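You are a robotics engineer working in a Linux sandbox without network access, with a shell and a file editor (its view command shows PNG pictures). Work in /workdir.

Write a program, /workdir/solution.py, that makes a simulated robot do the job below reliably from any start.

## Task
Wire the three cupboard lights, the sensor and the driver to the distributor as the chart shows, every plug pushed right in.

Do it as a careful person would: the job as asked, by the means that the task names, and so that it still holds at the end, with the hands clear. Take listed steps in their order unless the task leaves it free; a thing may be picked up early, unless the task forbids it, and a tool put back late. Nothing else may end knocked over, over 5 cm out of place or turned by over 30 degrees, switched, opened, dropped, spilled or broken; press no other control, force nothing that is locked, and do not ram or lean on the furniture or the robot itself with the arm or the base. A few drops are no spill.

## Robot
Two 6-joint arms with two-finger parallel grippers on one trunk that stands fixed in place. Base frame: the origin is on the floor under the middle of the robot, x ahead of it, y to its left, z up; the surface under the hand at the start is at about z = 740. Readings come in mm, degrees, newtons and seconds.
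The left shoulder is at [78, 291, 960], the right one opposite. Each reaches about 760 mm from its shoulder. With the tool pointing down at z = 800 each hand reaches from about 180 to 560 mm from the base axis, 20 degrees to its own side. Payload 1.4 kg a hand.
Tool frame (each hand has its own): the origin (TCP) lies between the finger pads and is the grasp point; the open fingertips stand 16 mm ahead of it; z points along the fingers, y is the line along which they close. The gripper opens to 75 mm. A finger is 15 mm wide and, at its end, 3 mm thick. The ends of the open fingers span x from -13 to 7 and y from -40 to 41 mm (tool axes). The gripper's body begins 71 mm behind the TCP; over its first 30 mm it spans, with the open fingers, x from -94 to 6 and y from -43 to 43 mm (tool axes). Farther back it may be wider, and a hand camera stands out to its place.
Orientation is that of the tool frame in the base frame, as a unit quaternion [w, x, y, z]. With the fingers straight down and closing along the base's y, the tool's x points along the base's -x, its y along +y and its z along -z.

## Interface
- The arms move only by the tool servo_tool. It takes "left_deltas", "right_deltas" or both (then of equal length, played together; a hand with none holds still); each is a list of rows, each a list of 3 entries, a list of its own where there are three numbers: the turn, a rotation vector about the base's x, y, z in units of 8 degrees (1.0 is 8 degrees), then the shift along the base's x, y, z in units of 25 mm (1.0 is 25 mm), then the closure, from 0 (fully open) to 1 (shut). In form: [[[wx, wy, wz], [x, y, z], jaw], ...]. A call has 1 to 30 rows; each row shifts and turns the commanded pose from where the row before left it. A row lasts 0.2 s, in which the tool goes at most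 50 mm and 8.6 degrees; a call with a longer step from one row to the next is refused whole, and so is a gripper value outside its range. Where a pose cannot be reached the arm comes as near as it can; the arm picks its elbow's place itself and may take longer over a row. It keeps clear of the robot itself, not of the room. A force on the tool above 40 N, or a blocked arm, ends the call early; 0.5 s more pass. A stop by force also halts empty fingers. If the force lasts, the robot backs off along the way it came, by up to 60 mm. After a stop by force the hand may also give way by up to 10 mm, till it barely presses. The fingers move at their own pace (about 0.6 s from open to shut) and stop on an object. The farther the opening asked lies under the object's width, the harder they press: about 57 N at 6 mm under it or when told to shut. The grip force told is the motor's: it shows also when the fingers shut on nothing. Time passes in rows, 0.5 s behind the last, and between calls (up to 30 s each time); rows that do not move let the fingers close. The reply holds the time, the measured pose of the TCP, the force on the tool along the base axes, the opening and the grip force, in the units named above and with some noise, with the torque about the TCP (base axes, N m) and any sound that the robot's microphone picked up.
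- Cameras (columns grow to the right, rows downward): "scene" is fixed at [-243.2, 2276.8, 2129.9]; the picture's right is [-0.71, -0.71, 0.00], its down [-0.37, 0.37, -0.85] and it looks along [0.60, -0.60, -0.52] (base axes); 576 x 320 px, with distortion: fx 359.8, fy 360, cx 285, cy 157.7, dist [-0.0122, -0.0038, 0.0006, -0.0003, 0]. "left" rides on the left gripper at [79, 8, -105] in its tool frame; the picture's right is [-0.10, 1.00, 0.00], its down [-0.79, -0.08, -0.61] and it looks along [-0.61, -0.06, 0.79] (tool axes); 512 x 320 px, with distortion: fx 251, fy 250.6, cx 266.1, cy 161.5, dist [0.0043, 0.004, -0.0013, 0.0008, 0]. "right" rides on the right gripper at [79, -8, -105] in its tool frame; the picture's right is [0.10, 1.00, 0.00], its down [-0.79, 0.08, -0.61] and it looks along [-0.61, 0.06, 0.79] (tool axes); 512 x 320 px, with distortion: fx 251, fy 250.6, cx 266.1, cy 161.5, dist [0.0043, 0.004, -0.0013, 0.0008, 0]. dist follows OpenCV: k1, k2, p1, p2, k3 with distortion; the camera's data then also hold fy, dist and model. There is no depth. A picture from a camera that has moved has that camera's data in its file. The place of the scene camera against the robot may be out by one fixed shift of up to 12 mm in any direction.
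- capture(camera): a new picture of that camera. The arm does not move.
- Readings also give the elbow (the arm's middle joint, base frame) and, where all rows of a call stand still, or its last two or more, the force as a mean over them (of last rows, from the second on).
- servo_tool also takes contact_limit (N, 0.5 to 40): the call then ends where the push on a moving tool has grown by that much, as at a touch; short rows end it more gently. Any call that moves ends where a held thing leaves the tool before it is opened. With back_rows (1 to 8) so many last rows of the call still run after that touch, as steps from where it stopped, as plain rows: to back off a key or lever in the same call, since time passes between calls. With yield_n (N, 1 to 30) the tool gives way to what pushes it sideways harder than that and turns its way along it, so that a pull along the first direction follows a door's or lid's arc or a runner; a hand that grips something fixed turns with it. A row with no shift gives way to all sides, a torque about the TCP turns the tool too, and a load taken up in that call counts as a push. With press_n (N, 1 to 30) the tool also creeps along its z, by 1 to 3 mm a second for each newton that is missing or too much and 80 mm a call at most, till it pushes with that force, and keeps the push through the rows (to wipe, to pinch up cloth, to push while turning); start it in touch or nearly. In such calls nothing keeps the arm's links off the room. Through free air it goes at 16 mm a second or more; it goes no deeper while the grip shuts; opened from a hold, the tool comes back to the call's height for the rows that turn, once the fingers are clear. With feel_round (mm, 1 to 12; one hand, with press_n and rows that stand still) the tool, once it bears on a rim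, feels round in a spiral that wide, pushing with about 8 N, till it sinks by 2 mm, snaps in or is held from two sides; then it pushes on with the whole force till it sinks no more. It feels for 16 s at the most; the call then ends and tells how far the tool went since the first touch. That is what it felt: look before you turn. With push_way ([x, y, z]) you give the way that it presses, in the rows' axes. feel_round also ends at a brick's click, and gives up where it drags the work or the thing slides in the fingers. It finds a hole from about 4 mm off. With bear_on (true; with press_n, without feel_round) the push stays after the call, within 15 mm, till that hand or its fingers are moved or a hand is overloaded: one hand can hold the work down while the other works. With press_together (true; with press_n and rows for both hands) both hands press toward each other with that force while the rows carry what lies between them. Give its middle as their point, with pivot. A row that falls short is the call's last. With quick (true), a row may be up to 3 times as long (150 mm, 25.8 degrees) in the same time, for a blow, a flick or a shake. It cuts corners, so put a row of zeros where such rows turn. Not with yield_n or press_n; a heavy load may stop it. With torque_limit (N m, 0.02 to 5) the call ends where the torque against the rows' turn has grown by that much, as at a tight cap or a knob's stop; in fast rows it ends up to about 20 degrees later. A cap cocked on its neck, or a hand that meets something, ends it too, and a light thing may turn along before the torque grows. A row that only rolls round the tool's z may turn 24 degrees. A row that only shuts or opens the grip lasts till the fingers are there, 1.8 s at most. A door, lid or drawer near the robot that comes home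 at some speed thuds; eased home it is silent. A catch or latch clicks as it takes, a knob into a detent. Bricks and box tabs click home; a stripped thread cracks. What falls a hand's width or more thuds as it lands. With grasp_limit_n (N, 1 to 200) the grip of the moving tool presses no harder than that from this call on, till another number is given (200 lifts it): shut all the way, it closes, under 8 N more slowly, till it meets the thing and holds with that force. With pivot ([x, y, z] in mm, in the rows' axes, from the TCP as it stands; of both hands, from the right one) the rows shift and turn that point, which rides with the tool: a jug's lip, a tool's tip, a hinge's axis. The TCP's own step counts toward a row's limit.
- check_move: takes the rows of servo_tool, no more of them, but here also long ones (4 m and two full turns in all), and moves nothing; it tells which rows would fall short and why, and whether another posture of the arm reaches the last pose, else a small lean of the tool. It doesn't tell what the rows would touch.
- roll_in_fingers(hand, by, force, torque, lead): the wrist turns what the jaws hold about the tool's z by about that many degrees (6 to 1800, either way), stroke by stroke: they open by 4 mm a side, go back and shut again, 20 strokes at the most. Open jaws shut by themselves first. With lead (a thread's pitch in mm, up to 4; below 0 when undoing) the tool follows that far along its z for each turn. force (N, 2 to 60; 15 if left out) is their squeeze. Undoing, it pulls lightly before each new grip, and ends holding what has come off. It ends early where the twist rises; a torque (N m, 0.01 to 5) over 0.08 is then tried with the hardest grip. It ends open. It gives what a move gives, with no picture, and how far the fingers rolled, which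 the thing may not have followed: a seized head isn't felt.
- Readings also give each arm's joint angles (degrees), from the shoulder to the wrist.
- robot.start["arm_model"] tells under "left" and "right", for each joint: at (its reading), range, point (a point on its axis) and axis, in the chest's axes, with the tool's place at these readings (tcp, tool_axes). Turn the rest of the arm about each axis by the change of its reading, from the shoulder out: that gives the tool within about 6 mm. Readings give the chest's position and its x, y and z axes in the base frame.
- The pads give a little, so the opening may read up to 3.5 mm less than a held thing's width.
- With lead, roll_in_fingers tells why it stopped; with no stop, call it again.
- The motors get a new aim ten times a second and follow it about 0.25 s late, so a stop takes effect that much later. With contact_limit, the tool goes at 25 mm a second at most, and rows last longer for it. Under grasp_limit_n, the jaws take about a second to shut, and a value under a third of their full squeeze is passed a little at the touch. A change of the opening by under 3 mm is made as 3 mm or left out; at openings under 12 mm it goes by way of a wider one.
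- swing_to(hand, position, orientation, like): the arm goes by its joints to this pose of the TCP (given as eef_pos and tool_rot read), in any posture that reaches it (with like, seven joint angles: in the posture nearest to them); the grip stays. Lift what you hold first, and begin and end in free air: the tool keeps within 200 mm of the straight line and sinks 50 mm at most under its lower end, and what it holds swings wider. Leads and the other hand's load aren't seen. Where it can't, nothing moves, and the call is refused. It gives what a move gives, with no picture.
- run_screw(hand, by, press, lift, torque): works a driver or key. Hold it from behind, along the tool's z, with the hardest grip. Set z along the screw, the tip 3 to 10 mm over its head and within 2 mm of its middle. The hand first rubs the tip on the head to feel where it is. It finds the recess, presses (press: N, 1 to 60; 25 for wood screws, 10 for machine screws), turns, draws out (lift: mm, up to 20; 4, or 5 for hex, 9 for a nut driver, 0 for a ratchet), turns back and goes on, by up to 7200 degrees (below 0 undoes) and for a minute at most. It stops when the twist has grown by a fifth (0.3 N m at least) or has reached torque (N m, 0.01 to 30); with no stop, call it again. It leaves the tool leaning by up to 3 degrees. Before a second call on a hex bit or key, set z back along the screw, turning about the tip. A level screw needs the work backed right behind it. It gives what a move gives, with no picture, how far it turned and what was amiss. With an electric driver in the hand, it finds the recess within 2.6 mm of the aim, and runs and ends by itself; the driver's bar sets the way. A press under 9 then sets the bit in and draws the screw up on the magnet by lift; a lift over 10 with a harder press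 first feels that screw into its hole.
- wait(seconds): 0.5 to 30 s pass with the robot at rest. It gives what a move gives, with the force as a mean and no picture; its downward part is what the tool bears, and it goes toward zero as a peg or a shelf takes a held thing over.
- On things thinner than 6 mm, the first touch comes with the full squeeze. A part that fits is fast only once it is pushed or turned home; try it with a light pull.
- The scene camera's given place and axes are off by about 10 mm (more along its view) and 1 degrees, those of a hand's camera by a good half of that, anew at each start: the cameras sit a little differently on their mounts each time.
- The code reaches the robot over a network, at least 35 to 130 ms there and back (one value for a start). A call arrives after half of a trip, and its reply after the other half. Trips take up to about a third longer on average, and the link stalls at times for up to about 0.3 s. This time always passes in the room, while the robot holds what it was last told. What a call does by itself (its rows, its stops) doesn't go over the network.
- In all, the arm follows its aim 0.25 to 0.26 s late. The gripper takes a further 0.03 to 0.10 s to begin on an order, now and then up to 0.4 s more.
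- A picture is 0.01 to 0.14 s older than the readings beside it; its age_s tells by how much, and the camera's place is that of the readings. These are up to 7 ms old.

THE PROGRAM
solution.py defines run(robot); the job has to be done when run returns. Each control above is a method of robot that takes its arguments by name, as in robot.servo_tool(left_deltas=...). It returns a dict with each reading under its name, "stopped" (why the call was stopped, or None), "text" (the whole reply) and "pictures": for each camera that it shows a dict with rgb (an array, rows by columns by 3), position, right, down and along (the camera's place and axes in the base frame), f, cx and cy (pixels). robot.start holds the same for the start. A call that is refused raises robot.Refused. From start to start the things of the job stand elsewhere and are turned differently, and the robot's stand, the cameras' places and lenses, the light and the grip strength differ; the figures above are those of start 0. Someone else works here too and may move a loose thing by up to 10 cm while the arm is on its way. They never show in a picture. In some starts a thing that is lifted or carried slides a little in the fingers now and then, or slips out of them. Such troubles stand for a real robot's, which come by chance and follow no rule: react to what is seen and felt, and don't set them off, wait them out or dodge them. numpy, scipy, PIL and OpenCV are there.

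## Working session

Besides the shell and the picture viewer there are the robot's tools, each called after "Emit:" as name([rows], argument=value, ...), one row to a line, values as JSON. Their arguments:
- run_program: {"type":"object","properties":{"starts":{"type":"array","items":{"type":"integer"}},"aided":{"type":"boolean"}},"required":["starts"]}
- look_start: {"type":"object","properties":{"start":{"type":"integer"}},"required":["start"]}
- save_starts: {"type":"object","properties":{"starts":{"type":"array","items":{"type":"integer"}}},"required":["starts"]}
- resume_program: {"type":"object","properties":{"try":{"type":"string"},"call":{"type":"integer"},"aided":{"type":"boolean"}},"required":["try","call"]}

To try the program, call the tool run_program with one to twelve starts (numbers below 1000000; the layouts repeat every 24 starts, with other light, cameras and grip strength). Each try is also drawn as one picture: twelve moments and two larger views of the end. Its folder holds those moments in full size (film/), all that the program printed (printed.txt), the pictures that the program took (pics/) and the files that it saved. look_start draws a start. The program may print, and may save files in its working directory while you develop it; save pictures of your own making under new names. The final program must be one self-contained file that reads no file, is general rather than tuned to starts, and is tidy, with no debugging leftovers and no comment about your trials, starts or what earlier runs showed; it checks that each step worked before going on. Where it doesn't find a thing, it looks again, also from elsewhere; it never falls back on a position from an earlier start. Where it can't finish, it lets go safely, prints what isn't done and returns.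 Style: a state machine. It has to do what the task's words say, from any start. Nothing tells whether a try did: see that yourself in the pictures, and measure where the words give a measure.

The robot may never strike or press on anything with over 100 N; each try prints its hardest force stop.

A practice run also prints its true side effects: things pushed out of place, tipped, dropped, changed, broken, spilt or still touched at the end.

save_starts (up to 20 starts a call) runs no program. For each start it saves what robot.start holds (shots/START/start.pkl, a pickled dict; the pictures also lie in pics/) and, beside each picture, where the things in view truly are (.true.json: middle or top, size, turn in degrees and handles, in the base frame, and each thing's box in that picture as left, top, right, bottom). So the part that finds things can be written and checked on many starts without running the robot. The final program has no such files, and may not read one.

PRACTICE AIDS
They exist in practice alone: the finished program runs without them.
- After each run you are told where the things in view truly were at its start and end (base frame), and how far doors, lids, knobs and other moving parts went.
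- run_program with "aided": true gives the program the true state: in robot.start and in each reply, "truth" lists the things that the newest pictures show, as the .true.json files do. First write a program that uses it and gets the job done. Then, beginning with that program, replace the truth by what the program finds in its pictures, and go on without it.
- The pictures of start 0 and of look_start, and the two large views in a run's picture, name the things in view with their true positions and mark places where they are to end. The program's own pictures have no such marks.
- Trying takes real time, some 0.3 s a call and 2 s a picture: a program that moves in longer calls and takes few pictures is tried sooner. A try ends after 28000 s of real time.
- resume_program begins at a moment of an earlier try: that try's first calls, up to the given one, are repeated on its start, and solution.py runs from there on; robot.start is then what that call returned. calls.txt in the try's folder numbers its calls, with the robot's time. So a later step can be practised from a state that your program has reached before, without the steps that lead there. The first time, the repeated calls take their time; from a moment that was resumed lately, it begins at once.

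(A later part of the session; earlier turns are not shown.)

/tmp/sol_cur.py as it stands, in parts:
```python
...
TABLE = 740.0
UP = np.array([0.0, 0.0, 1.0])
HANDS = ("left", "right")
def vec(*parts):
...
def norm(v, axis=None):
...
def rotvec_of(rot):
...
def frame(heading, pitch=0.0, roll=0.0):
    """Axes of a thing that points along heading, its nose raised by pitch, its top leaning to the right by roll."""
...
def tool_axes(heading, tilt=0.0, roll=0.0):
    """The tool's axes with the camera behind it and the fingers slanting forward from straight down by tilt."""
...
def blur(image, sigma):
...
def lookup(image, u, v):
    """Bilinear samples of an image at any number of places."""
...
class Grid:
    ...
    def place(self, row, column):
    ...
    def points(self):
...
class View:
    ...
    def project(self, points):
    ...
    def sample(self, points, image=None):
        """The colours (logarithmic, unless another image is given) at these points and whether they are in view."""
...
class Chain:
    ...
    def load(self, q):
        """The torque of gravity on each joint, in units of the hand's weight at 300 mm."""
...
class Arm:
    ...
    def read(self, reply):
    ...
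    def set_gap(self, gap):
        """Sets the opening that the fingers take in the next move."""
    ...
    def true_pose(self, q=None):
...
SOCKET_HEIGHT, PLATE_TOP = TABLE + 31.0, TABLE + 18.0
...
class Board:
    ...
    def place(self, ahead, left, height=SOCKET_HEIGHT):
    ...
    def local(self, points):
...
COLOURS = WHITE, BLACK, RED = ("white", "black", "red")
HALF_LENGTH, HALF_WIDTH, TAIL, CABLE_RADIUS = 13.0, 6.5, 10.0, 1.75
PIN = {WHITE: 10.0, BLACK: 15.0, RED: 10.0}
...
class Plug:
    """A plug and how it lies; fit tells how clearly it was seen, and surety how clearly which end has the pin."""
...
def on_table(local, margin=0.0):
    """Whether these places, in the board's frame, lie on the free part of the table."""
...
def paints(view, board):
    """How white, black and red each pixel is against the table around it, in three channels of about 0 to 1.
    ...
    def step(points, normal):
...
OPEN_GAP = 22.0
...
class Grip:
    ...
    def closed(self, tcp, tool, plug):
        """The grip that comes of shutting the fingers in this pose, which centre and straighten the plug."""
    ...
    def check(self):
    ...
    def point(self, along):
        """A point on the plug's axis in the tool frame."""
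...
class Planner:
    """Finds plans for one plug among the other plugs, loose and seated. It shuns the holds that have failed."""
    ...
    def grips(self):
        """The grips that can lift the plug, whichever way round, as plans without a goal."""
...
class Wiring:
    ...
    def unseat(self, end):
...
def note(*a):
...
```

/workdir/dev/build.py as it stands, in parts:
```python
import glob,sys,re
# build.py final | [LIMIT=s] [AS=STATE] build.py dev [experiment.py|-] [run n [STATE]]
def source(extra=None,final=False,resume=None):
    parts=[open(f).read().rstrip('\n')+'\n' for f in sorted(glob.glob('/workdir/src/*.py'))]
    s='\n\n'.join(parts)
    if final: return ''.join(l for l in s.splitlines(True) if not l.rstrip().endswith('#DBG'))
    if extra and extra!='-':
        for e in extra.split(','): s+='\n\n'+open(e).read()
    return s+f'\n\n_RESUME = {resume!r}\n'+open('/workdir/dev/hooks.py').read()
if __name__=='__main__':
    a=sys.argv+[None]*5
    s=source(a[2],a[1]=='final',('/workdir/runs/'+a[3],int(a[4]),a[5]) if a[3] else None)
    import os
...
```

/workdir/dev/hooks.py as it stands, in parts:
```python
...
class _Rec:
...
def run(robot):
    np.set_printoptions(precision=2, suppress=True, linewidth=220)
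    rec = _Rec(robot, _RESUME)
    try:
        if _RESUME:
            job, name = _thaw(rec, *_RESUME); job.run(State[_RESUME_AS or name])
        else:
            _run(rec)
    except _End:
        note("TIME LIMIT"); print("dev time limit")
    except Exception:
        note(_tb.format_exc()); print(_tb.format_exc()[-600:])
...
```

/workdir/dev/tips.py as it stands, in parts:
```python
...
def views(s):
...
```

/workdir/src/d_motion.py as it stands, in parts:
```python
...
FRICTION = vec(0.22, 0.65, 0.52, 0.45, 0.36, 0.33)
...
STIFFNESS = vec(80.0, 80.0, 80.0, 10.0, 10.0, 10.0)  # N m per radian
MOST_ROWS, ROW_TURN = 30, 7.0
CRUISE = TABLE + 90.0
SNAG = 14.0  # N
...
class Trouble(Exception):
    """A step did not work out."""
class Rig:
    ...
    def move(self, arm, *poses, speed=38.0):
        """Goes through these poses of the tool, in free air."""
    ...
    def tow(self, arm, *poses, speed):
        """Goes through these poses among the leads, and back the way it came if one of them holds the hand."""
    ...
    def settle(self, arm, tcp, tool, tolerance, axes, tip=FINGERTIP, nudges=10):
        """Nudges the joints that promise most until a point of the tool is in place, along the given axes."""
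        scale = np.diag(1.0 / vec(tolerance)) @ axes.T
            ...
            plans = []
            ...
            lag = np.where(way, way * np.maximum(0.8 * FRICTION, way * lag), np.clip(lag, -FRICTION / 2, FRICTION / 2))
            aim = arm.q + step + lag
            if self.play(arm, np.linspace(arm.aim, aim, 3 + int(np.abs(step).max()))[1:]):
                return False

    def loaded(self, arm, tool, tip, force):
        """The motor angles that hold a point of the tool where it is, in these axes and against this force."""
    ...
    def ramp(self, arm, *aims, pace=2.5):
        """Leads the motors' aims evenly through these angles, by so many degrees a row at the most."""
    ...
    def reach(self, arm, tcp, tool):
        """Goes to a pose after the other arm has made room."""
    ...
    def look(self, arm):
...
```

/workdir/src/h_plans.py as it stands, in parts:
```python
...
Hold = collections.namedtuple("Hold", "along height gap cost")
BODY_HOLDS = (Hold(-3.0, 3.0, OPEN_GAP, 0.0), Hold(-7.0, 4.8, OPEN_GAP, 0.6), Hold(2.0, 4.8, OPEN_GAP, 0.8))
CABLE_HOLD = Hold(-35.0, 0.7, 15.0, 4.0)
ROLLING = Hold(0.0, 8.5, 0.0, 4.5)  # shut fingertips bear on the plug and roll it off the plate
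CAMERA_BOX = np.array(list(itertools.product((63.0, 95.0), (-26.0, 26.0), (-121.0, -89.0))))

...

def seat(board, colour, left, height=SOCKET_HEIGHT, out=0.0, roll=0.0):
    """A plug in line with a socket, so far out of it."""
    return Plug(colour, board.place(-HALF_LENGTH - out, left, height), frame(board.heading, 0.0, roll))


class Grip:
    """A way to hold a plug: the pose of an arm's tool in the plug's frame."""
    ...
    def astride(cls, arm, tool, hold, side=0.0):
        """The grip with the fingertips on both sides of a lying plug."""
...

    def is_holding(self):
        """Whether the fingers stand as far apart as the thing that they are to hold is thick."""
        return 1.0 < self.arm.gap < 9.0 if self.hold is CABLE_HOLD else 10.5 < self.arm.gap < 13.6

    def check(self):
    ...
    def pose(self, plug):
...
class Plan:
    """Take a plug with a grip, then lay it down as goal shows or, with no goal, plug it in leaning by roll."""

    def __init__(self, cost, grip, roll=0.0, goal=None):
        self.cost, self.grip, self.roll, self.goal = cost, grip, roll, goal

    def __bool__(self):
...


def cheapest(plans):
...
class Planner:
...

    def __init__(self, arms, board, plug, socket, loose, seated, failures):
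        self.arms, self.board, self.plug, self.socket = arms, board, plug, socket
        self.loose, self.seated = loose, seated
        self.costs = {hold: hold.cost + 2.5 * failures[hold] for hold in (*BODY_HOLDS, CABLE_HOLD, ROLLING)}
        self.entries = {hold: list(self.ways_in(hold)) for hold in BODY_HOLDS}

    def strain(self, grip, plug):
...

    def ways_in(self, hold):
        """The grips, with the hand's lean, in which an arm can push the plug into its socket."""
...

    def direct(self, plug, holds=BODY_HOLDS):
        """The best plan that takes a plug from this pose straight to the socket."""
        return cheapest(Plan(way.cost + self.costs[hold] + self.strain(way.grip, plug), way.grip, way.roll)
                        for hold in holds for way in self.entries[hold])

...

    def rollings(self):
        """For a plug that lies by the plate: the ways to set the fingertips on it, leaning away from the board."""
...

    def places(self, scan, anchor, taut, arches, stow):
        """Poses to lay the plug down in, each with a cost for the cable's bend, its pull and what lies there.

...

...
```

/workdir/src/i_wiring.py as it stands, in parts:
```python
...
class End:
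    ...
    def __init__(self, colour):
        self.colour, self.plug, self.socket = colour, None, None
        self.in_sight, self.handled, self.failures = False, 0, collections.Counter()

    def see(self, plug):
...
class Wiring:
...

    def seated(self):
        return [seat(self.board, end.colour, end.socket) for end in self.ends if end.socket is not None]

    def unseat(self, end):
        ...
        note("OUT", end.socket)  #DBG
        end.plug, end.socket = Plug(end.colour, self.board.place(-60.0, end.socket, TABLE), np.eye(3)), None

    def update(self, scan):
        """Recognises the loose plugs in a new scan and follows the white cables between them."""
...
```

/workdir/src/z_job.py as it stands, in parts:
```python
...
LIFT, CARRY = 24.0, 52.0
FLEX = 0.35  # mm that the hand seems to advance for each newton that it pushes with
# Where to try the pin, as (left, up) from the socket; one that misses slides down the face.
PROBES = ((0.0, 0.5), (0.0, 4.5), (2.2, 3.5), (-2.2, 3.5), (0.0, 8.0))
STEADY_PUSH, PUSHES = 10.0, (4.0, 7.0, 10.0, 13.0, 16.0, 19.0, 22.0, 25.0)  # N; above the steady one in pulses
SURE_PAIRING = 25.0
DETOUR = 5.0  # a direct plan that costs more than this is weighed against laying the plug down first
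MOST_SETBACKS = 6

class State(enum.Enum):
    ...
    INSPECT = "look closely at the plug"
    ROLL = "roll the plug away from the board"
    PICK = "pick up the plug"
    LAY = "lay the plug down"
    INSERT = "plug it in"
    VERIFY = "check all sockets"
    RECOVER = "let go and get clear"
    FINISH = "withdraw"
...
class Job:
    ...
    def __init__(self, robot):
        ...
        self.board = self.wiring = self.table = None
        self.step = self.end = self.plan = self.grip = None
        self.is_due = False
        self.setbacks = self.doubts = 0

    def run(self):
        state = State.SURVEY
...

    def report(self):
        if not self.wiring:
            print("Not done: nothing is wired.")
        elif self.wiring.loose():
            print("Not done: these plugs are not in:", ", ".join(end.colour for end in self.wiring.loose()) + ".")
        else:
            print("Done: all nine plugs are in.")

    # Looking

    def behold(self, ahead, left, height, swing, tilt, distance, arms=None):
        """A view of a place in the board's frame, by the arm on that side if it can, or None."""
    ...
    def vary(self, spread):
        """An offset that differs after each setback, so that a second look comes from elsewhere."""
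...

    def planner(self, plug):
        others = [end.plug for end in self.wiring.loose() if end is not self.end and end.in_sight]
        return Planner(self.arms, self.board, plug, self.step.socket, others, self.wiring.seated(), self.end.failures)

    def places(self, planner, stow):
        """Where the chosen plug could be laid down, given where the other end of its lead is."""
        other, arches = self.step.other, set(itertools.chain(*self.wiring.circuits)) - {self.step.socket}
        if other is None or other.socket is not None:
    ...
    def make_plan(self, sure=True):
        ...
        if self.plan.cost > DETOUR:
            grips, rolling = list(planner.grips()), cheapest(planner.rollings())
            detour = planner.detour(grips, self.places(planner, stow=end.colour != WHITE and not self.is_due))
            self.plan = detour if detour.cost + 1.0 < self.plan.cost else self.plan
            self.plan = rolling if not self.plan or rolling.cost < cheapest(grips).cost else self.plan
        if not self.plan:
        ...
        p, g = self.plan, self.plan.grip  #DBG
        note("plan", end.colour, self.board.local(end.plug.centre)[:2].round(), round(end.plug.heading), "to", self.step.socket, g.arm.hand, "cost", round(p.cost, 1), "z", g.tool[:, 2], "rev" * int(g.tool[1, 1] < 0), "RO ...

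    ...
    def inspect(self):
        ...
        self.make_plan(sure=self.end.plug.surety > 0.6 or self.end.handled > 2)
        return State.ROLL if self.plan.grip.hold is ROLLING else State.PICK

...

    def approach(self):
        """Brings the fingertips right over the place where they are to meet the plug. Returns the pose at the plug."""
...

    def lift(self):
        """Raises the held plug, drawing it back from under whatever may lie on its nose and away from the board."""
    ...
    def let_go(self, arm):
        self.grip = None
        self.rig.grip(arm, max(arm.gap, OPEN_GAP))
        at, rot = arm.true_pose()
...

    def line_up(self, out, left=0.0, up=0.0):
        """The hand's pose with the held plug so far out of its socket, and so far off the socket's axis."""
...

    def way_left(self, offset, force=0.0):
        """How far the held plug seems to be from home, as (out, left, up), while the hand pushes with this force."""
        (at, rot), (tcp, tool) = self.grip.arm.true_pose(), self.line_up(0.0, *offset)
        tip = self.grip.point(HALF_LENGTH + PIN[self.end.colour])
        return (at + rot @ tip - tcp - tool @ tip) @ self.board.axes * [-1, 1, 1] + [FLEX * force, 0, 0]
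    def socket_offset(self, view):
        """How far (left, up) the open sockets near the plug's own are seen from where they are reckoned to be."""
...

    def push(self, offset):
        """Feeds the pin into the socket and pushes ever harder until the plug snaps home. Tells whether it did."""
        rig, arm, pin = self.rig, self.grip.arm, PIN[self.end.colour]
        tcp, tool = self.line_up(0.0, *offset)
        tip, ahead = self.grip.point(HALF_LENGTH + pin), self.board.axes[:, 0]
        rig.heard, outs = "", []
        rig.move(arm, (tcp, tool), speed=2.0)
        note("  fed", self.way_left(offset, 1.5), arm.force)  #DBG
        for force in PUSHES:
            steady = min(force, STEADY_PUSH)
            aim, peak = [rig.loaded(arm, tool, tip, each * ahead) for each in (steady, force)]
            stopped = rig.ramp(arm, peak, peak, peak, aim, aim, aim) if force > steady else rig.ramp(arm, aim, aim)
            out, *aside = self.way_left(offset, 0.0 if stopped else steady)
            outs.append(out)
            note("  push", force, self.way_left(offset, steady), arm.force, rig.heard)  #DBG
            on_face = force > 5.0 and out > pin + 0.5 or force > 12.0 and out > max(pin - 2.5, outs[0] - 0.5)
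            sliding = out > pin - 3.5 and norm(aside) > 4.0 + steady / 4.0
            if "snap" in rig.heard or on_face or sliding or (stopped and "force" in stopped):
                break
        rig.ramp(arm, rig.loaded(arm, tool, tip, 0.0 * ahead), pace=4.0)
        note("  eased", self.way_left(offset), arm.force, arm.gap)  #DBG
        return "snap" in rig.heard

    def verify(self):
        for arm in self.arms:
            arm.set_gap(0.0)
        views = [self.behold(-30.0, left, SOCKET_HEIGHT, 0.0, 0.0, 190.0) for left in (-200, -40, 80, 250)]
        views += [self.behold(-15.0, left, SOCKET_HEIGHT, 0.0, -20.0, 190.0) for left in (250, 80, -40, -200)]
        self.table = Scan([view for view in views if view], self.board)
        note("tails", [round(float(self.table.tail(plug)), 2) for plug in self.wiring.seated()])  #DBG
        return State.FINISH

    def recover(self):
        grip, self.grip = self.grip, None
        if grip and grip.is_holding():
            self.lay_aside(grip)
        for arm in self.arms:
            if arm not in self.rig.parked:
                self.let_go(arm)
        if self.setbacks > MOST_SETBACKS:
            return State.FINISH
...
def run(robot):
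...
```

```bash
cd /workdir && python3 - <<'EOF'
import re
p='src/h_plans.py'; s=open(p).read()
s=s.replace('''ROLLING = Hold(0.0, 8.5, 0.0, 4.5)  # shut fingertips bear on the plug and roll it off the plate
''','''END_TO_END = Hold(0.0, 4.9, 36.0, 4.5)  # pinches the corners of a plug that lies along the plate
DRAW = 32.0  # how far such a plug is drawn away
''')
s=s.replace('''def seat(board, colour, left, height=SOCKET_HEIGHT, out=0.0, roll=0.0):
    """A plug in line with a socket, so far out of it."""
    return Plug(colour, board.place(-HALF_LENGTH - out, left, height), frame(board.heading, 0.0, roll))
''','''def seat(board, colour, left, height=SOCKET_HEIGHT, out=0.0, lean=(0.0, 0.0)):
    """A plug with its pin in line with a socket, so far out of it, and leaning by a pitch and a roll."""
    axes = frame(board.heading, *lean)
    return Plug(colour, board.place(PIN[colour] - out, left, height) - (HALF_LENGTH + PIN[colour]) * axes[:, 0], axes)
''')
s=s.replace('''    def is_holding(self):
        """Whether the fingers stand as far apart as the thing that they are to hold is thick."""
        return 1.0 < self.arm.gap < 9.0 if self.hold is CABLE_HOLD else 10.5 < self.arm.gap < 13.6
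''','''    def tipped(self, pitch, rise=0.0):
        """The same grip on a plug that sits with its nose raised by pitch and its middle by rise."""
        spin = frame(0.0, pitch)
        return Grip(self.arm, (self.tcp - rise * UP) @ spin, spin.T @ self.tool, self.hold)

    def is_holding(self):
        """Whether the fingers stand as far apart as a cable is thick, or a plug across its faces or its edges."""
        gap = self.arm.gap
        return 0.4 < gap < 9.0 if self.hold is CABLE_HOLD else 10.5 < gap < 13.6 or 15.8 < gap < 17.8
''')
s=s.replace('''    """Take a plug with a grip, then lay it down as goal shows or, with no goal, plug it in leaning by roll."""

    def __init__(self, cost, grip, roll=0.0, goal=None):
        self.cost, self.grip, self.roll, self.goal = cost, grip, roll, goal
''','''    """Take a plug with a grip, then lay it down as goal shows or, with no goal, plug it in with this lean."""

    def __init__(self, cost, grip, lean=(0.0, 0.0), goal=None):
        self.cost, self.grip, self.lean, self.goal = cost, grip, lean, goal
''')
s=s.replace('''    def __init__(self, arms, board, plug, socket, loose, seated, failures):
        self.arms, self.board, self.plug, self.socket = arms, board, plug, socket
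        self.loose, self.seated = loose, seated
        self.costs = {hold: hold.cost + 2.5 * failures[hold] for hold in (*BODY_HOLDS, CABLE_HOLD, ROLLING)}
        self.entries = {hold: list(self.ways_in(hold)) for hold in BODY_HOLDS}
''','''    def __init__(self, arms, board, plug, socket, loose, seated, failures, droop):
        self.arms, self.board, self.plug, self.socket = arms, board, plug, socket
        self.loose, self.seated, self.droop = loose, seated, droop
        self.costs = {hold: hold.cost + 2.5 * failures[hold] for hold in (*BODY_HOLDS, CABLE_HOLD, END_TO_END)}

    @functools.cached_property
    def entries(self):
        return {hold: list(self.ways_in(hold)) for hold in BODY_HOLDS}
''')
a=s.index('    def ways_in(self, hold):'); b=s.index('    def direct(self')
s=s[:a]+'''    def way_in(self, grip, pitch=0.0):
        """The best roll with which a grip can push the plug, pitched by so much, into its socket."""
        best = cheapest([])
        for roll in (0, -12, 12, -24, 24):
            if best.cost > 1.2 + abs(roll) / 20.0:
                ends = [seat(self.board, self.plug.colour, self.socket, out=out, lean=(pitch, roll)) for out in (0.0, 35.0)]
                best = cheapest([best, Plan(max(self.strain(grip, end) for end in ends) + abs(roll) / 10.0, grip, (pitch, roll))])
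        return best

    def ways_in(self, hold):
        """The grips in which an arm can take the plug to its socket, given that its nose will hang down."""
        for arm, tilt in itertools.product(self.arms, (26, 18, 34, 10)):
            grip = Grip.astride(arm, tool_axes(0.0, tilt), hold)
            plan = self.way_in(grip.tipped(-self.droop, self.droop / 5.0))
            if plan:
                yield Plan(plan.cost + abs(tilt + self.droop - 31.0) / 20.0, grip, plan.lean)

'''+s[b:]
s=s.replace("way.grip, way.roll)","way.grip, way.lean)")
a=s.index('    def rollings(self):'); b=s.index('    def places(self')
s=s[:a]+'''    def drawings(self):
        """For a plug that lies by the plate: the plans that pinch it end to end and draw it off sideways."""
        if on_table(self.board.local(self.plug.centre), 25.0):
            return
        for arm, way, tilt in itertools.product(self.arms, (-1.0, 1.0), (40, 30, 48)):
            grip = Grip.astride(arm, tool_axes(90.0 * way, tilt), END_TO_END, -2.0 * way)
            goal = Plug(self.plug.colour, self.plug.place(0.0, -DRAW * way), self.plug.axes)
            if on_table(self.board.local(goal.centre), 22.0):
                strain = max(self.strain(grip, self.plug), arm.strain(*grip.pose(goal)))
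                yield Plan(self.costs[END_TO_END] + abs(tilt - 40) / 20.0 + strain, grip, goal=goal)

'''+s[b:]
open(p,'w').write(s)

p='src/i_wiring.py'; s=open(p).read()
s=s.replace('''        self.colour, self.plug, self.socket = colour, None, None
        self.in_sight, self.handled, self.failures = False, 0, collections.Counter()
''','''        self.colour, self.plug, self.socket, self.step = colour, None, None, None
        self.in_sight, self.snapped, self.droop = False, False, DROOP
        self.handled, self.misses, self.reseats, self.failures = 0, 0, 0, collections.Counter()
''')
s=s.replace('''    def seated(self):
        return [seat(self.board, end.colour, end.socket) for end in self.ends if end.socket is not None]
''','''    def seated(self):
        return [end for end in self.ends if end.socket is not None]
''')
open(p,'w').write(s)
EOF
cat > src/i_outlines.py <<'EOF'
# ----------------------------------------------------------------------------------------------------------------
# A plug's outline against the table tells how it sits in the fingers, or in its socket
# ----------------------------------------------------------------------------------------------------------------

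DROOP = 4.0  # the cable mostly props a lying plug's tail up by about this angle


def paint_of(view, board, colour):
    return np.ascontiguousarray(paints(view, board)[..., COLOURS.index(colour)])


def sit_in_hand(views, board, grip, colour):
    """The held plug's pitch and rise against the grip, from views in which only the background differs.

    The camera looks along the plug from behind and above. Points in the plug's upright plane are complex numbers.
    """
    view, paint = views[0], np.min([paint_of(each, board, colour) for each in views], 0)
    axes = view.tool @ grip.tool.T
    plug = Plug(colour, view.tcp - axes @ grip.tcp, axes)
    eye = complex(*((view.eye - plug.centre) @ axes)[::2])
    pitch, rise = [each.ravel() for each in np.meshgrid(np.arange(-32.0, 16.0), np.arange(-5.0, 8.0, 0.25))]
    lefts = np.arange(-4.5, 4.6, 1.0)
    height = np.full(len(lefts), HALF_WIDTH) if view.gap < 15.0 else math.sqrt(2.0) * HALF_WIDTH - np.abs(lefts)
    corners = np.array([along * (HALF_LENGTH - 0.4) + 1j * up * (height - 0.4) for along in (-1, 1) for up in (-1, 1)])
    rays = corners * np.exp(1j * np.radians(pitch))[:, None, None] + 1j * rise[:, None, None] - eye

    def steps(way):
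        """The fall of the paint across the upper (1) or the lower (-1) edge, for each pose and each column."""
        edge = np.take_along_axis(rays, (way * np.angle(-rays / eye)).argmax(1)[:, None], 1)[:, 0]
        inner, outer = [eye + edge * (1.0 + 1j * way * offset / np.abs(edge)) for offset in (-1.0, 1.0)]
        return np.subtract(*[lookup(paint, *view.project(plug.place(p.real, lefts, p.imag))) for p in (inner, outer)])

    fit = steps(1).mean(1) + np.sort(steps(-1), 1)[:, -3:].mean(1)
    best = (fit - 0.03 * (((pitch + DROOP) / 10.0) ** 2 + ((rise + pitch / 5.0 - height.max() + HALF_WIDTH) / 2.5) ** 2)).argmax()
    note("in hand", pitch[best], rise[best], steps(1).mean(1)[best].round(2), fit[best].round(2), view.gap, "|", *grip.tcp, *grip.tool.ravel())  #DBG
    return pitch[best], rise[best]


def sit_in_socket(view, board, colour, socket):
    """How far a plug stands out of its socket by the place of its rear and tail; infinite if it is not there."""
    grid = board.plan(-8.0, socket + 18.0, SOCKET_HEIGHT - 0.5 * HALF_WIDTH, (96, 73), 0.5)
    paint, seen = view.sample(grid.points(), paint_of(view, board, colour))
    behind, aside = np.meshgrid(np.arange(-8.0, 12.0, 0.5), np.arange(-10.0, 10.1, 0.5), indexing="ij")
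    shape = np.abs(aside) < np.interp(behind, (-0.1, 0.1, TAIL, TAIL + 0.1), (HALF_WIDTH, 4.0, 2.7, CABLE_RADIUS))
    fits = cv2.matchTemplate(paint * seen, blur(shape.astype(np.float32), 1.5), cv2.TM_CCOEFF_NORMED).max(1)
    note("in socket", colour, socket, 16.0 + 0.5 * fits.argmax() - 2 * HALF_LENGTH, fits.max().round(2))  #DBG
    return 16.0 + 0.5 * fits.argmax() - 2 * HALF_LENGTH if fits.max() > 0.6 else math.inf
EOF
git --version 2>/dev/null; mv src/i_wiring.py src/j_wiring.py; ls src
```

```text
a_geometry.py
b_arm.py
c_calibration.py
d_motion.py
e_board.py
f_chart.py
g_leads.py
h_plans.py
i_outlines.py
j_wiring.py
z_job.py
```

```bash
cd /workdir && cat > dev/t27.py <<'EOF'
import sys,re,numpy as np,glob
def arr(t): return [np.array(list(map(float,x.split()))) for x in re.findall(r'\[([-\d. e]+)\]',t)]
S=[];M=[]
for r in sys.argv[1:]:
  for f in sorted(glob.glob(f'/workdir/runs/{r}*/log.txt')):
    for l in open(f):
        if not l.startswith('['): continue
        t=l.split('] ',1)[1]
        if t.startswith('plan '): col=t.split()[1]
        if t.startswith('  fed'): cur=[(0,arr(t)[0])]; snap=False
        if t.startswith('  push'): cur.append((float(t.split()[1]),arr(t)[0])); snap='snap' in t
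        if t.startswith('  eased'): (S if snap else M).append((f.split('/')[-2][-2:],col,cur))
for F in (0,4,7,10,13,16,19,22):
    a=np.array([np.hypot(*x[1:]) for _,_,c in S for f,x in c[:-1] if f==F]); u=np.array([x[2] for _,_,c in S for f,x in c[:-1] if f==F])
    if len(a): print(F,len(a),np.percentile(a,[50,90,100]).round(1),np.percentile(u,[0,50,100]).round(1))
print(len(S),len(M))
for n,col,c in M[:45]: print(n,col,' '.join(f'{f:.0f}:{x[0]:.1f},{x[1]:.0f},{x[2]:.0f}' for f,x in c))
EOF
python3 dev/t27.py 019
```

```text
0 80 [1.6 3.  4.7] [-4.6 -1.2  0.6]
4 80 [1.8 3.8 5.2] [-4.8 -1.6  0.3]
7 80 [1.7 3.5 4.9] [-4.7 -1.2  0.5]
10 70 [2.  3.6 4.7] [-4.4 -0.8  0.9]
13 40 [2.  3.7 4.5] [-4.2 -0.9  0.8]
16 23 [2.1 3.7 4.1] [-3.9 -1.1  1. ]
19 9 [2.2 3.8 4.3] [-3.2 -1.4 -1. ]
22 3 [3.1 3.8 4. ] [-2.8 -1.4 -0.4]
80 46
73 black 0:17.7,1,-2 4:17.4,1,-2 7:18.0,2,-2
75 white 0:9.6,3,-5 4:9.7,1,-10
75 white 0:8.6,1,2 4:9.4,0,1 7:9.5,0,2 10:9.7,1,2 13:9.7,1,2
76 white 0:13.7,-1,-0 4:12.4,-1,-1 7:11.8,-2,-1
76 white 0:11.6,-1,-4 4:11.9,-1,-4 7:11.9,-2,-4
76 white 0:11.6,-3,-3 4:11.8,-3,-3 7:11.7,-4,-3
76 white 0:14.7,-1,5 4:12.7,1,-1 7:12.0,0,-2
76 white 0:-0.9,8,14 4:-23.2,6,26 7:-67.1,5,54 10:-127.4,-2,96 13:-149.9,-35,113 16:-167.0,-70,140 19:-185.0,-98,168 22:-198.7,-122,189 25:-208.9,-149,241
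77 white 0:12.8,-0,-1 4:13.7,-1,-4 7:13.9,-1,-5
77 white 0:13.8,0,-4 4:12.6,0,-8
77 black 0:13.1,-0,-1 4:12.9,1,-1 7:13.4,-0,-1 10:13.6,-1,-1 13:13.5,-1,-1
77 black 0:11.2,-0,-4 4:8.8,1,-4 7:8.9,-0,-4 10:7.9,-0,-4 13:7.3,-0,-4 16:6.6,0,-4 19:5.6,-0,-4 22:8.5,1,-5 25:8.5,1,-5
77 black 0:6.4,-3,-3 4:6.1,-1,-4 7:6.8,-2,-3 10:7.0,-2,-3 13:6.9,-2,-3 16:6.9,-2,-3 19:6.8,-2,-3 22:6.8,-2,-3 25:9.2,-1,-4
78 white 0:8.9,-0,-4 4:8.5,-0,-5
78 black 0:17.4,1,-1 4:17.5,0,-2 7:17.9,-1,-1
81 black 0:17.2,2,-7 4:17.4,2,-10
81 black 0:14.2,-0,-2 4:11.1,-0,-3 7:11.1,1,-3 10:10.9,2,-3 13:10.8,2,-3 16:10.8,2,-3 19:10.8,2,-3 22:13.8,1,-4 25:13.6,1,-4
81 black 0:17.8,9,4 4:17.9,10,-2
81 black 0:13.7,2,-2 4:11.3,2,-2 7:11.5,3,-2 10:11.4,4,-2 13:11.3,4,-2 16:11.1,4,-2 19:11.1,4,-2 22:11.2,4,-2 25:14.1,3,-2
81 black 0:16.0,8,5 4:16.7,9,-0
81 black 0:14.2,2,-5 4:14.4,3,-8
81 black 0:12.0,0,-1 4:11.9,1,-1 7:12.0,1,-1 10:12.0,2,-1 13:11.8,2,-1 16:11.6,3,-1 19:11.1,2,-1 22:10.9,2,-1 25:13.9,2,-2
81 black 0:11.6,-2,-0 4:12.0,-1,-0 7:12.1,-1,0 10:12.2,0,1 13:11.9,0,1 16:11.5,0,0 19:11.5,0,0 22:11.5,0,0 25:13.5,-0,-0
81 black 0:13.7,-2,-3 4:13.7,-1,-7
81 black 0:11.5,1,-4 4:11.9,1,-4 7:11.9,2,-4 10:11.9,2,-4 13:11.8,2,-4 16:11.3,2,-4 19:11.4,2,-4 22:11.1,2,-4 25:13.3,2,-5
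81 black 0:15.8,-0,-6 4:16.1,0,-9
81 black 0:13.7,0,-1 4:13.8,1,-1 7:13.9,2,-1 10:14.1,2,-0 13:13.6,2,-1
81 black 0:13.9,-2,-0 4:13.9,-1,-0 7:14.2,-0,-0 10:14.1,0,0 13:13.5,0,0
81 black 0:15.7,1,-7 4:15.9,2,-11
81 black 0:13.7,0,-4 4:13.7,1,-4 7:13.9,2,-4 10:13.9,2,-4 13:13.8,2,-4
81 black 0:13.3,1,-5 4:13.4,2,-9
81 black 0:11.2,0,-1 4:10.8,0,-1 7:11.0,1,-1 10:11.1,2,-1 13:11.0,2,-1 16:10.7,2,-1 19:10.5,2,-1 22:10.5,2,-1 25:12.8,2,-2
81 black 0:11.1,-2,-0 4:11.2,-2,-1 7:11.2,-1,0 10:11.4,-0,0 13:11.2,-0,0 16:10.7,0,0 19:10.7,0,-0 22:10.6,0,-0 25:12.8,-1,-0
81 black 0:10.9,2,-0 4:10.9,2,-0 7:11.1,3,0 10:11.0,4,1 13:10.9,4,1 16:10.7,4,0 19:10.6,4,0 22:10.0,4,0 25:12.7,4,-0
81 black 0:11.2,-0,-4 4:10.8,0,-4 7:11.0,1,-4 10:10.9,2,-4 13:10.9,2,-4 16:10.9,2,-4 19:10.8,2,-4 22:10.1,2,-4 25:12.7,2,-5
81 black 0:13.7,1,-7 4:14.0,1,-8
81 black 0:11.7,1,-1 4:11.7,1,-1 7:11.8,2,-0 10:11.2,3,0 13:11.2,3,-0 16:11.2,3,-0 19:10.7,3,0 22:10.8,3,-0 25:13.3,2,-1
81 black 0:11.6,-1,1 4:11.6,-1,0 7:11.7,-0,1 10:11.6,1,1 13:11.4,1,1 16:11.0,1,1 19:11.0,0,1 22:10.7,1,1 25:13.3,0,0
81 black 0:13.8,5,-4 4:14.1,6,-8
81 black 0:11.4,1,-3 4:11.7,1,-4 7:11.6,2,-3 10:11.3,2,-3 13:11.2,3,-3 16:10.9,3,-3 19:10.9,3,-3 22:10.8,2,-3 25:13.2,2,-4
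81 black 0:14.4,0,-6 4:14.9,1,-8
81 black 0:12.8,0,-1 4:12.2,1,-1 7:12.5,1,-0 10:12.2,2,0 13:12.3,2,0 16:11.8,2,-0 19:11.5,2,-0 22:11.6,2,-0 25:14.5,2,-1
81 black 0:14.9,8,-4 4:15.1,8,-9
81 black 0:14.3,-0,-6 4:14.7,0,-10
81 black 0:12.4,0,-3 4:12.4,1,-4 7:12.6,1,-4 10:12.7,2,-3 13:12.5,2,-3
```

```bash
cd /workdir && python3 - <<'EOF'
p='src/z_job.py'; s=open(p).read()
def rep(a,b,n=1):
    global s
    assert s.count(a)>=1,a
    s=s.replace(a,b)
def between(a,b,new):
    global s
    i=s.index(a); j=s.index(b,i); s=s[:i]+new+s[j:]
rep('''# Where to try the pin, as (left, up) from the socket; one that misses slides down the face.
PROBES = ((0.0, 0.5), (0.0, 4.5), (2.2, 3.5), (-2.2, 3.5), (0.0, 8.0))
''','''# How to try the pin, as (left, up) from the socket and a pitch; one that misses slides down the face.
PROBES = ((0.0, 0.8, 0.0), (0.0, 3.8, 0.0), (0.0, 1.5, 6.0), (2.2, 2.5, 0.0), (-2.2, 2.5, 0.0), (0.0, 1.5, -6.0),
          (0.0, -2.0, 0.0), (0.0, 6.0, 3.0))
''')
rep('''SURE_PAIRING = 25.0
''','''PULLS = (0.0, 5.0, 9.0, 13.0)
SEATED = 4.5  # a plug that is seen farther out of its socket than this is pushed again
SURE_PAIRING = 25.0
''')
rep("MOST_SETBACKS = 6","MOST_SETBACKS, MOST_RESEATS, MOST_STATES = 8, 2, 700")
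rep('''    ROLL = "roll the plug away from the board"''','''    DRAW = "draw the plug away from the board"''')
rep('''    INSERT = "plug it in"
    VERIFY = "check all sockets"
''','''    GAUGE = "see how the plug sits in the fingers"
    INSERT = "plug it in"
    VERIFY = "check the sockets"
    RESEAT = "push a plug home again"
''')
rep('''        self.step = self.end = self.plan = self.grip = None
        self.is_due = False
''','''        self.step = self.end = self.plan = self.grip = self.held = None
        self.is_due, self.opening = False, OPEN_GAP
''')
between("    def run(self):","    def report(self):",'''    def run(self, state=State.SURVEY):
        for count in itertools.count():
            note("==", state.name)  #DBG
            try:
                state = getattr(self, state.name.lower())()
            except Trouble as trouble:
                print(f"Could not {state.value}: {trouble}.")
                note("TROUBLE", state.name, trouble)  #DBG
                self.setbacks += 1
                state = (State.DONE if state is State.FINISH else State.FINISH if self.setbacks > MOST_SETBACKS + 2
                         else State.RECOVER)
            if state is State.DONE:
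                return self.report()
            if state is State.CHOOSE and count > MOST_STATES:
                state = State.FINISH

''')
between("    def report(self):","    # Looking",'''    def report(self):
        if not self.wiring:
            print("Not done: nothing is wired.")
            return
        undone = [end.colour for end in self.wiring.ends if end.socket is None or not end.snapped]
        print(f"Not done: these plugs are not right in: {', '.join(undone)}." if undone else "Done: all nine plugs are in.")

''')
between("    def planner(self, plug):","    def places(self",'''    def planner(self, plug):
        end, board = self.end, self.board
        loose = [other.plug for other in self.wiring.loose() if other is not end and other.in_sight]
        seated = [seat(board, other.colour, other.socket) for other in self.wiring.seated() if other is not end]
        return Planner(self.arms, board, plug, self.step.socket, loose, seated, end.failures, end.droop)

''')
rep("grips, rolling = list(planner.grips()), cheapest(planner.rollings())","grips, drawing = list(planner.grips()), cheapest(planner.drawings())")
rep("self.plan = rolling if not self.plan or rolling.cost < cheapest(grips).cost else self.plan","self.plan = drawing if not self.plan or drawing.cost < cheapest(grips).cost else self.plan")
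rep('''"ROLLING" * (g.hold is ROLLING), "along", round(g.hold.along), "roll", p.roll,''','''"DRAWING" * (g.hold is END_TO_END), "along", round(g.hold.along), "roll", p.lean[1],''')
rep("return State.ROLL if self.plan.grip.hold is ROLLING else State.PICK","return State.DRAW if self.plan.grip.hold is END_TO_END else State.PICK")
between("    def approach(self):","    def lift(self):",'''    def close_on(self, gap=0.0):
        """Sets the open fingers about the chosen plug as planned, and closes them to this gap."""
        rig, grip, plug = self.rig, self.plan.grip, self.end.plug
        arm, (tcp, tool) = grip.arm, grip.pose(plug)
        self.end.failures[grip.hold] += 1
        self.opening = max(grip.hold.gap, OPEN_GAP)
        arm.set_gap(grip.hold.gap)
        rig.reach(arm, tcp + 19.0 * UP, tool)
        rig.move(arm, (tcp + 13.0 * UP, tool), speed=5.0)
        rig.settle(arm, tcp + 13.0 * UP, tool, (1.8, 1.0, 2.5), plug.axes)
        rig.move(arm, (tcp, tool), speed=3.5)
        note("down", (arm.true_pose()[0] - tcp) @ plug.axes, arm.force)  #DBG
        if arm.true_pose()[0][2] < tcp[2] + 6.0 or arm.force[2] < 3.0:
            rig.settle(arm, tcp, tool, (3.0, 2.0, 0.9), plug.axes, nudges=3)
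        if arm.true_pose()[0][2] > tcp[2] + 3.5:
            raise Trouble("something lies under the fingers")
        rig.grip(arm, gap)
        note("shut", (arm.true_pose()[0] - tcp) @ plug.axes, np.degrees(rotvec_of(arm.true_pose()[1] @ tool.T)), arm.gap, arm.force)  #DBG

    def take_hold(self):
        grip = self.plan.grip
        if not grip.is_holding():
            raise Trouble("the fingers did not close on the plug alone")
        self.grip = self.held = grip.closed(*grip.arm.true_pose(), self.end.plug)

    def draw(self):
        end, arm = self.end, self.plan.grip.arm
        self.close_on(2 * HALF_LENGTH - 4.0)
        at, rot = arm.true_pose()
        self.rig.tow(arm, (at + self.plan.goal.centre - end.plug.centre + 3.0 * UP, rot), speed=5.0)
        note("drawn", arm.gap, arm.force)  #DBG
        if arm.gap < 2 * HALF_LENGTH - 2.5:
            raise Trouble("the fingers did not keep it")
        end.plug.centre = self.plan.goal.centre
        self.let_go(arm)
        return State.CHOOSE

    def pick(self):
        self.close_on()
        self.take_hold()
        self.lift()
        self.end.failures.clear()
        self.end.handled += 1
        return State.LAY if self.plan.goal else State.GAUGE

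''')
rep("self.rig.grip(arm, max(arm.gap, OPEN_GAP))","self.rig.grip(arm, max(arm.gap, self.opening))")
between("    def line_up(self","    def way_left(",'''    # Plugging in

    def gauge(self):
        rig, end, grip = self.rig, self.end, self.grip
        toward = math.copysign(1.0, self.step.other_socket - self.step.socket)
        upright = 8.0 - math.degrees(math.atan2(grip.tool[0, 2], -grip.tool[2, 2]))
        poses = [grip.pose(seat(self.board, end.colour, self.step.socket + toward * left, SOCKET_HEIGHT + up, 95.0,
                                (upright + pitch, self.plan.lean[1])))
                 for pitch in (0.0, 12.0) for left, up in ((35, 20), (10, 10), (-15, 20), (-40, 10))]
        poses = [pose for pose in poses if grip.arm.strain(*pose) < math.inf][:2]
        if not poses:
            raise Trouble("the hand cannot show it to its camera")
        at, rot = grip.arm.true_pose()
        views = []
        for way in ([(at + (CARRY - LIFT) * UP, rot), poses[0]], poses[-1:]):
            rig.tow(grip.arm, *way, speed=15.0)
            grip.check()
            views.append(rig.look(grip.arm))
        pitch, rise = sit_in_hand(views, self.board, grip, end.colour)
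        self.held, end.droop = grip.tipped(pitch, rise), -pitch
        return State.INSERT

    def line_up(self, out, left=0.0, up=0.0):
        """The hand's pose with the held plug so far out of its socket, and so far off the socket's axis."""
        return self.held.pose(seat(self.board, self.end.colour, self.step.socket + left, SOCKET_HEIGHT + up, out, self.plan.lean))

    def insert(self):
        rig, end, arm, pin = self.rig, self.end, self.held.arm, PIN[self.end.colour]
        *probe, pitch = PROBES[end.misses % len(PROBES)]
        planner = self.planner(end.plug)
        self.plan = next(filter(None, (planner.way_in(self.held, pitch + skew) for skew in (0, -4, 4, -8, 8))), None)
        if not self.plan:
            raise Trouble("it sits askew in the fingers")
        rig.tow(arm, self.line_up(60.0, 26.0 * arm.side, 24.0), self.line_up(32.0, 26.0 * arm.side, 16.0), speed=12.0)
        offset = self.socket_offset(rig.look(arm)) + probe
        rig.move(arm, self.line_up(pin + 18.0, offset[0], 12.0), self.line_up(pin + 10.0, *offset), speed=10.0)
        rig.move(arm, self.line_up(pin + 5.0, *offset), speed=3.0)
        rig.settle(arm, *self.line_up(pin + 5.0, *offset), (1.8, 0.5, 0.5), self.board.axes,
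                   self.held.point(HALF_LENGTH + pin), nudges=8)
        self.held.check()
        note("probe", probe, self.plan.lean)  #DBG
        return self.drive_home(offset)

    def drive_home(self, offset):
        """Pushes the plug in and lets go of it if it snaps home or sticks; else draws it back for another try."""
        end = self.end
        end.snapped = self.push(offset)
        if end.snapped or not self.draw_back():
            end.socket, end.step, self.doubts = self.step.socket, self.step, 0
            self.let_go(self.held.arm)
            return State.SCAN if end.snapped and self.wiring.loose() else State.VERIFY
        end.socket, end.misses = None, end.misses + 1
        if end.misses % 4 == 0:
            raise Trouble("the plug does not go home")
        return State.GAUGE

''')
rep('''        (at, rot), (tcp, tool) = self.grip.arm.true_pose(), self.line_up(0.0, *offset)
        tip = self.grip.point(''','''        (at, rot), (tcp, tool) = self.held.arm.true_pose(), self.line_up(0.0, *offset)
        tip = self.held.point(''')
between("    def push(self, offset):","    def recover(self):",'''    def push(self, offset):
        """Feeds the pin into the socket and pushes ever harder until the plug snaps home. Tells whether it did."""
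        rig, arm = self.rig, self.held.arm
        tcp, tool = self.line_up(0.0, *offset)
        tip, ahead = self.held.point(HALF_LENGTH + PIN[self.end.colour]), self.board.axes[:, 0]
        rig.heard = ""
        rig.move(arm, (tcp, tool), speed=2.0)
        out, *aside = self.way_left(offset, 1.5)
        note("  fed", self.way_left(offset, 1.5), arm.force)  #DBG
        for force in PUSHES:
            if "snap" in rig.heard or out < -4.0 or norm(aside) > 6.5 or (force > STEADY_PUSH and out > 14.0):
                break
            steady = min(force, STEADY_PUSH)
            aim, peak = [rig.loaded(arm, tool, tip, each * ahead) for each in (steady, force)]
            stopped = rig.ramp(arm, peak, peak, peak, aim, aim, aim) if force > steady else rig.ramp(arm, aim, aim)
            out, *aside = self.way_left(offset, 0.0 if stopped else steady)
            note("  push", force, self.way_left(offset, 0.0 if stopped else steady), arm.force, rig.heard)  #DBG
            if stopped and "force" in stopped:
                break
        rig.ramp(arm, rig.loaded(arm, tool, tip, 0.0 * ahead), pace=4.0)
        note("  eased", self.way_left(offset), arm.force, arm.gap)  #DBG
        return "snap" in rig.heard

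    def draw_back(self):
        """Pulls the held plug back from its socket, harder if it sticks. Tells whether it came."""
        rig, arm, back = self.rig, self.held.arm, -self.board.axes[:, 0]
        (at, rot), tool, tip = arm.true_pose(), self.line_up(0.0)[1], self.held.point(HALF_LENGTH)
        start = at + rot @ tip
        rig.move(arm, (at + 20.0 * back, rot), speed=4.0)
        for force in PULLS:
            if force:
                rig.ramp(arm, *[rig.loaded(arm, tool, tip, force * back)] * 2)
            at, rot = arm.true_pose()
            note("  pull", force, (at + rot @ tip - start) @ self.board.axes, arm.force)  #DBG
            if (at + rot @ tip - start) @ back > 8.0 + FLEX * force:
                return True
        rig.ramp(arm, rig.loaded(arm, tool, tip, 0.0 * back), pace=4.0)
        return False

    def way_out(self, end):
        """How far a plug is seen to stand out of its socket; if it seems to, the middle one of three looks counts."""
        outs = []
        for swing, tilt in ((0.0, 0.0), (25.0, -8.0), (-25.0, 4.0)):
            view = self.behold(-27.0, end.socket, SOCKET_HEIGHT, swing + self.vary(8.0), tilt, 180.0)
            outs += [sit_in_socket(view, self.board, end.colour, end.socket)] if view else []
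            if outs and outs[0] <= SEATED:
                break
        return np.median(outs) if outs else 0.0

    def verify(self):
        for arm in self.arms:
            arm.set_gap(0.0)
        for end in sorted(self.wiring.seated(), key=lambda end: (end.snapped, -end.socket)):
            if end.reseats < MOST_RESEATS and not (end.snapped and self.wiring.loose()):
                out = self.way_out(end)
                if out > SEATED or not end.snapped:
                    end.plug = seat(self.board, end.colour, end.socket, out=min(out, 8.0))
                    self.end, self.step = end, end.step
                    return State.RESEAT
        return State.SCAN if self.wiring.loose() else State.FINISH

    def reseat(self):
        end = self.end
        end.reseats, end.droop = end.reseats + 1, 0.0
        self.plan = cheapest(self.planner(end.plug).entries[BODY_HOLDS[0]])
        if not self.plan:
            raise Trouble("no hand can reach it")
        end.plug.axes = frame(self.board.heading, *self.plan.lean)
        self.close_on()
        if self.plan.grip.arm.gap < 9.0:
            self.wiring.unseat(end)
        self.take_hold()
        return self.drive_home(np.zeros(2))

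    # Ending

''')
open(p,'w').write(s)

p='src/d_motion.py'; s=open(p).read()
rep('''            aim = arm.q + step + lag
''','''            aim = arm.q + step + np.clip(lag, -MOST_LAG, MOST_LAG)
''')
rep('''MOST_ROWS, ROW_TURN = 30, 7.0
''','''MOST_LAG = np.degrees(1.0 / STIFFNESS) + FRICTION  # a nudge leans on what it may touch with 1 N m at the most
MOST_ROWS, ROW_TURN = 30, 7.0
''')
open(p,'w').write(s)
p='src/j_wiring.py'; s=open(p).read()
rep('''        end.plug, end.socket = Plug(end.colour, self.board.place(-60.0, end.socket, TABLE), np.eye(3)), None
''','''        end.plug, end.socket = Plug(end.colour, self.board.place(-60.0, end.socket, TABLE), np.eye(3)), None
        end.snapped = False
''')
open(p,'w').write(s)
EOF
grep -n "== \|TROUBLE" runs/019_start85/log.txt | sed -n 60,80p; grep -n "== \|TROUBLE" runs/019_start79/log.txt | sed -n 1,14p; grep "== \|TROUBLE\|plan " runs/019_start81/log.txt | grep -B3 -A3 "plan black" | cut -c1-150| tail -32
```

```text
255:[474 733s] == INSPECT
258:[478 744s] == ROLL
262:[487 757s] TROUBLE ROLL it has stayed where it was
263:[487 757s] == RECOVER
264:[489 760s] == SCAN
268:[506 780s] == CHOOSE
271:[506 780s] == INSPECT
274:[510 791s] == ROLL
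278:[519 805s] TROUBLE ROLL it has stayed where it was
279:[519 805s] == RECOVER
280:[521 807s] == SCAN
284:[538 828s] == CHOOSE
287:[538 828s] == INSPECT
289:[542 838s] TROUBLE INSPECT the white plug is not where it was
290:[542 838s] == RECOVER
291:[544 841s] == SCAN
295:[561 861s] == CHOOSE
298:[561 861s] == INSPECT
301:[565 872s] == ROLL
305:[574 885s] TROUBLE ROLL it has stayed where it was
306:[574 885s] == RECOVER
1:[0 0s] == SURVEY
9:[67 94s] == CHART
24:[71 100s] == SCAN
28:[88 122s] == CHOOSE
31:[88 122s] == INSPECT
34:[91 129s] == ROLL
38:[100 143s] TROUBLE ROLL it has stayed where it was
39:[100 143s] == RECOVER
40:[102 145s] == SCAN
44:[119 167s] == CHOOSE
47:[119 167s] == INSPECT
50:[121 173s] == ROLL
54:[131 195s] TROUBLE ROLL it has stayed where it was
55:[131 195s] == RECOVER
[763 1235s] plan black [-90. 117.] 11 to 80.0 left cost 0.2 z [ 0.5   0.   -0.87]   along -3 roll 0 goal None
[763 1235s] == INSPECT
[766 1242s] plan black [-90. 116.] 8 to 80.0 left cost 0.2 z [ 0.5   0.   -0.87]   along -3 roll 0 goal None
[766 1242s] == PICK
[774 1255s] == INSERT
[858 1400s] TROUBLE INSERT the plug does not go home
[858 1400s] == RECOVER
[865 1416s] == SCAN
[882 1436s] == CHOOSE
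[882 1436s] plan black [-77. 146.] 8 to 80.0 left cost 0.2 z [ 0.5   0.   -0.87]   along -3 roll 0 goal None
[882 1436s] == INSPECT
[885 1443s] plan black [-76. 144.] 6 to 80.0 left cost 0.2 z [ 0.5   0.   -0.87]   along -3 roll 0 goal None
[885 1443s] == PICK
[892 1454s] == INSERT
[965 1580s] TROUBLE INSERT the plug does not go home
[965 1580s] == RECOVER
[972 1594s] == SCAN
[989 1615s] == CHOOSE
[989 1615s] plan black [-73. 106.] 6 to 80.0 left cost 0.2 z [ 0.5   0.   -0.87]   along -3 roll 0 goal None
[989 1615s] == INSPECT
[992 1622s] plan black [-72. 105.] 2 to 80.0 left cost 0.2 z [ 0.5   0.   -0.87]   along -3 roll 0 goal None
[992 1622s] == PICK
[998 1632s] == INSERT
[1060 1729s] TROUBLE INSERT the plug does not go home
[1060 1729s] == RECOVER
[1066 1744s] == SCAN
[1083 1765s] == CHOOSE
[1083 1765s] plan black [-88. 138.] 8 to 80.0 left cost 0.2 z [ 0.5   0.   -0.87]   along -3 roll 0 goal None
[1083 1765s] == INSPECT
[1086 1772s] plan black [-87. 136.] 6 to 80.0 left cost 0.2 z [ 0.5   0.   -0.87]   along -3 roll 0 goal None
[1086 1772s] == PICK
[1096 1786s] == INSERT
```

```bash
cd /workdir && python3 - <<'EOF'
s=open('dev/build.py').read()
s=s.replace("('/workdir/runs/'+a[3],int(a[4]),a[5]) if a[3] else None)","[('/workdir/runs/'+x.split(':')[0],int(x.split(':')[1]),(x.split(':')+[None])[2]) for x in a[3:] if x])").replace("[run n [STATE]]","[run:n[:STATE] ...]")
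open('dev/build.py','w').write(s)
s=open('dev/hooks.py').read()
s=s.replace('''    rec = _Rec(robot, _RESUME)
''','''    global _RESUME
    def apart(r):
        c = _pk.load(open(f"{r[0]}/calls.pkl", "rb"))[1][r[1] - 1][2]
        return abs(c["t"] - robot.start["t"]) / 10 + sum(norm(vec(c[h + "_eef_pos"]) - robot.start[h + "_eef_pos"]) for h in HANDS)
    _RESUME = min(_RESUME, key=apart) if _RESUME and robot.start["t"] > 0 else None
    rec = _Rec(robot, _RESUME)
''')
open('dev/hooks.py','w').write(s)
EOF
grep "== \|TROUBLE" runs/019_start85/log.txt | grep -B2 -m1 ROLL;  grep "== \|TROUBLE" runs/019_start81/log.txt | grep "^\[763"; LIMIT=170 python3 dev/build.py dev - 019_start79:88 019_start85:378 019_start81:763
```

```text
[378 592s] == CHOOSE
[378 592s] == INSPECT
[381 599s] == ROLL
[763 1235s] == CHOOSE
[763 1235s] == INSPECT
2185 lines
```

Emit:
resume_program(try="019_start79", call=88)

```text
start 79: the program crashed; ended at 122 s after 0 calls; force stops 0; side effects: none; picture: runs/020_start79/film.png
truly, at the start (base frame, mm): white lead middle [261.0, 41.0, 742.0]; white plug middle [261.0, 277.0, 746.0], turned -84.0 degrees; white plug middle [263.0, -196.0, 746.0], turned 80.0 degrees; white lead middle [302.0, 104.0, 742.0]; white plug middle [323.0, 340.0, 746.0], turned -104.0 degrees; white plug middle [283.0, -131.0, 746.0], turned 66.0 degrees; white lead middle [431.0, 89.0, 742.0]; white plug middle [468.0, 322.0, 746.0], turned -138.0 degrees; white plug middle [393.0, -144.0, 746.0], turned 53.0 degrees; black lead middle [470.0, 94.0, 743.0]; black plug middle [469.0, 247.0, 746.0], turned -179.0 degrees; black plug middle [473.0, -60.0, 746.0], turned 159.0 degrees; red lead middle [420.0, -190.0, 747.0]; red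 plug middle [330.0, -206.0, 746.0], turned 47.0 degrees; blue rag middle [38.0, -629.0, 843.0], its own corners [[142.0, -509.0, 843.0], [-75.0, -523.0, 844.0], [-63.0, -742.0, 843.0], [155.0, -729.0, 844.0]], 100% lying open
truly, at the end (base frame, mm): white lead middle [261.0, 41.0, 742.0]; white plug middle [261.0, 277.0, 746.0], turned -84.0 degrees; white lead middle [302.0, 104.0, 742.0]; white plug middle [323.0, 340.0, 746.0], turned -104.0 degrees; white plug middle [283.0, -131.0, 746.0], turned 66.0 degrees; white lead middle [431.0, 89.0, 742.0]; white plug middle [468.0, 322.0, 746.0], turned -138.0 degrees; white plug middle [393.0, -144.0, 746.0], turned 53.0 degrees; black lead middle [470.0, 94.0, 743.0]; black plug middle [469.0, 247.0, 746.0], turned -179.0 degrees; black plug middle [473.0, -60.0, 746.0], turned 159.0 degrees; red lead middle [420.0, -190.0, 747.0]; red plug middle [330.0, -206.0, 746.0], turned 47.0 degrees; manifold leaflet middle [709.0, -160.0, 873.0], turned 90.0 degrees
Traceback (most recent call last):
  File "solution.py", line 2173, in run
    _RESUME = min(_RESUME, key=apart) if _RESUME and robot.start["t"] > 0 else None
              ~~~^^^^^^^^^^^^^^^^^^^^
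  File "solution.py", line 2172, in apart
    return abs(c["t"] - robot.start["t"]) / 10 + sum(norm(vec(c[h + "_eef_pos"]) - robot.start[h + "_eef_pos"]) for h in HANDS)
               ~^^^^^
KeyError: 't'
```

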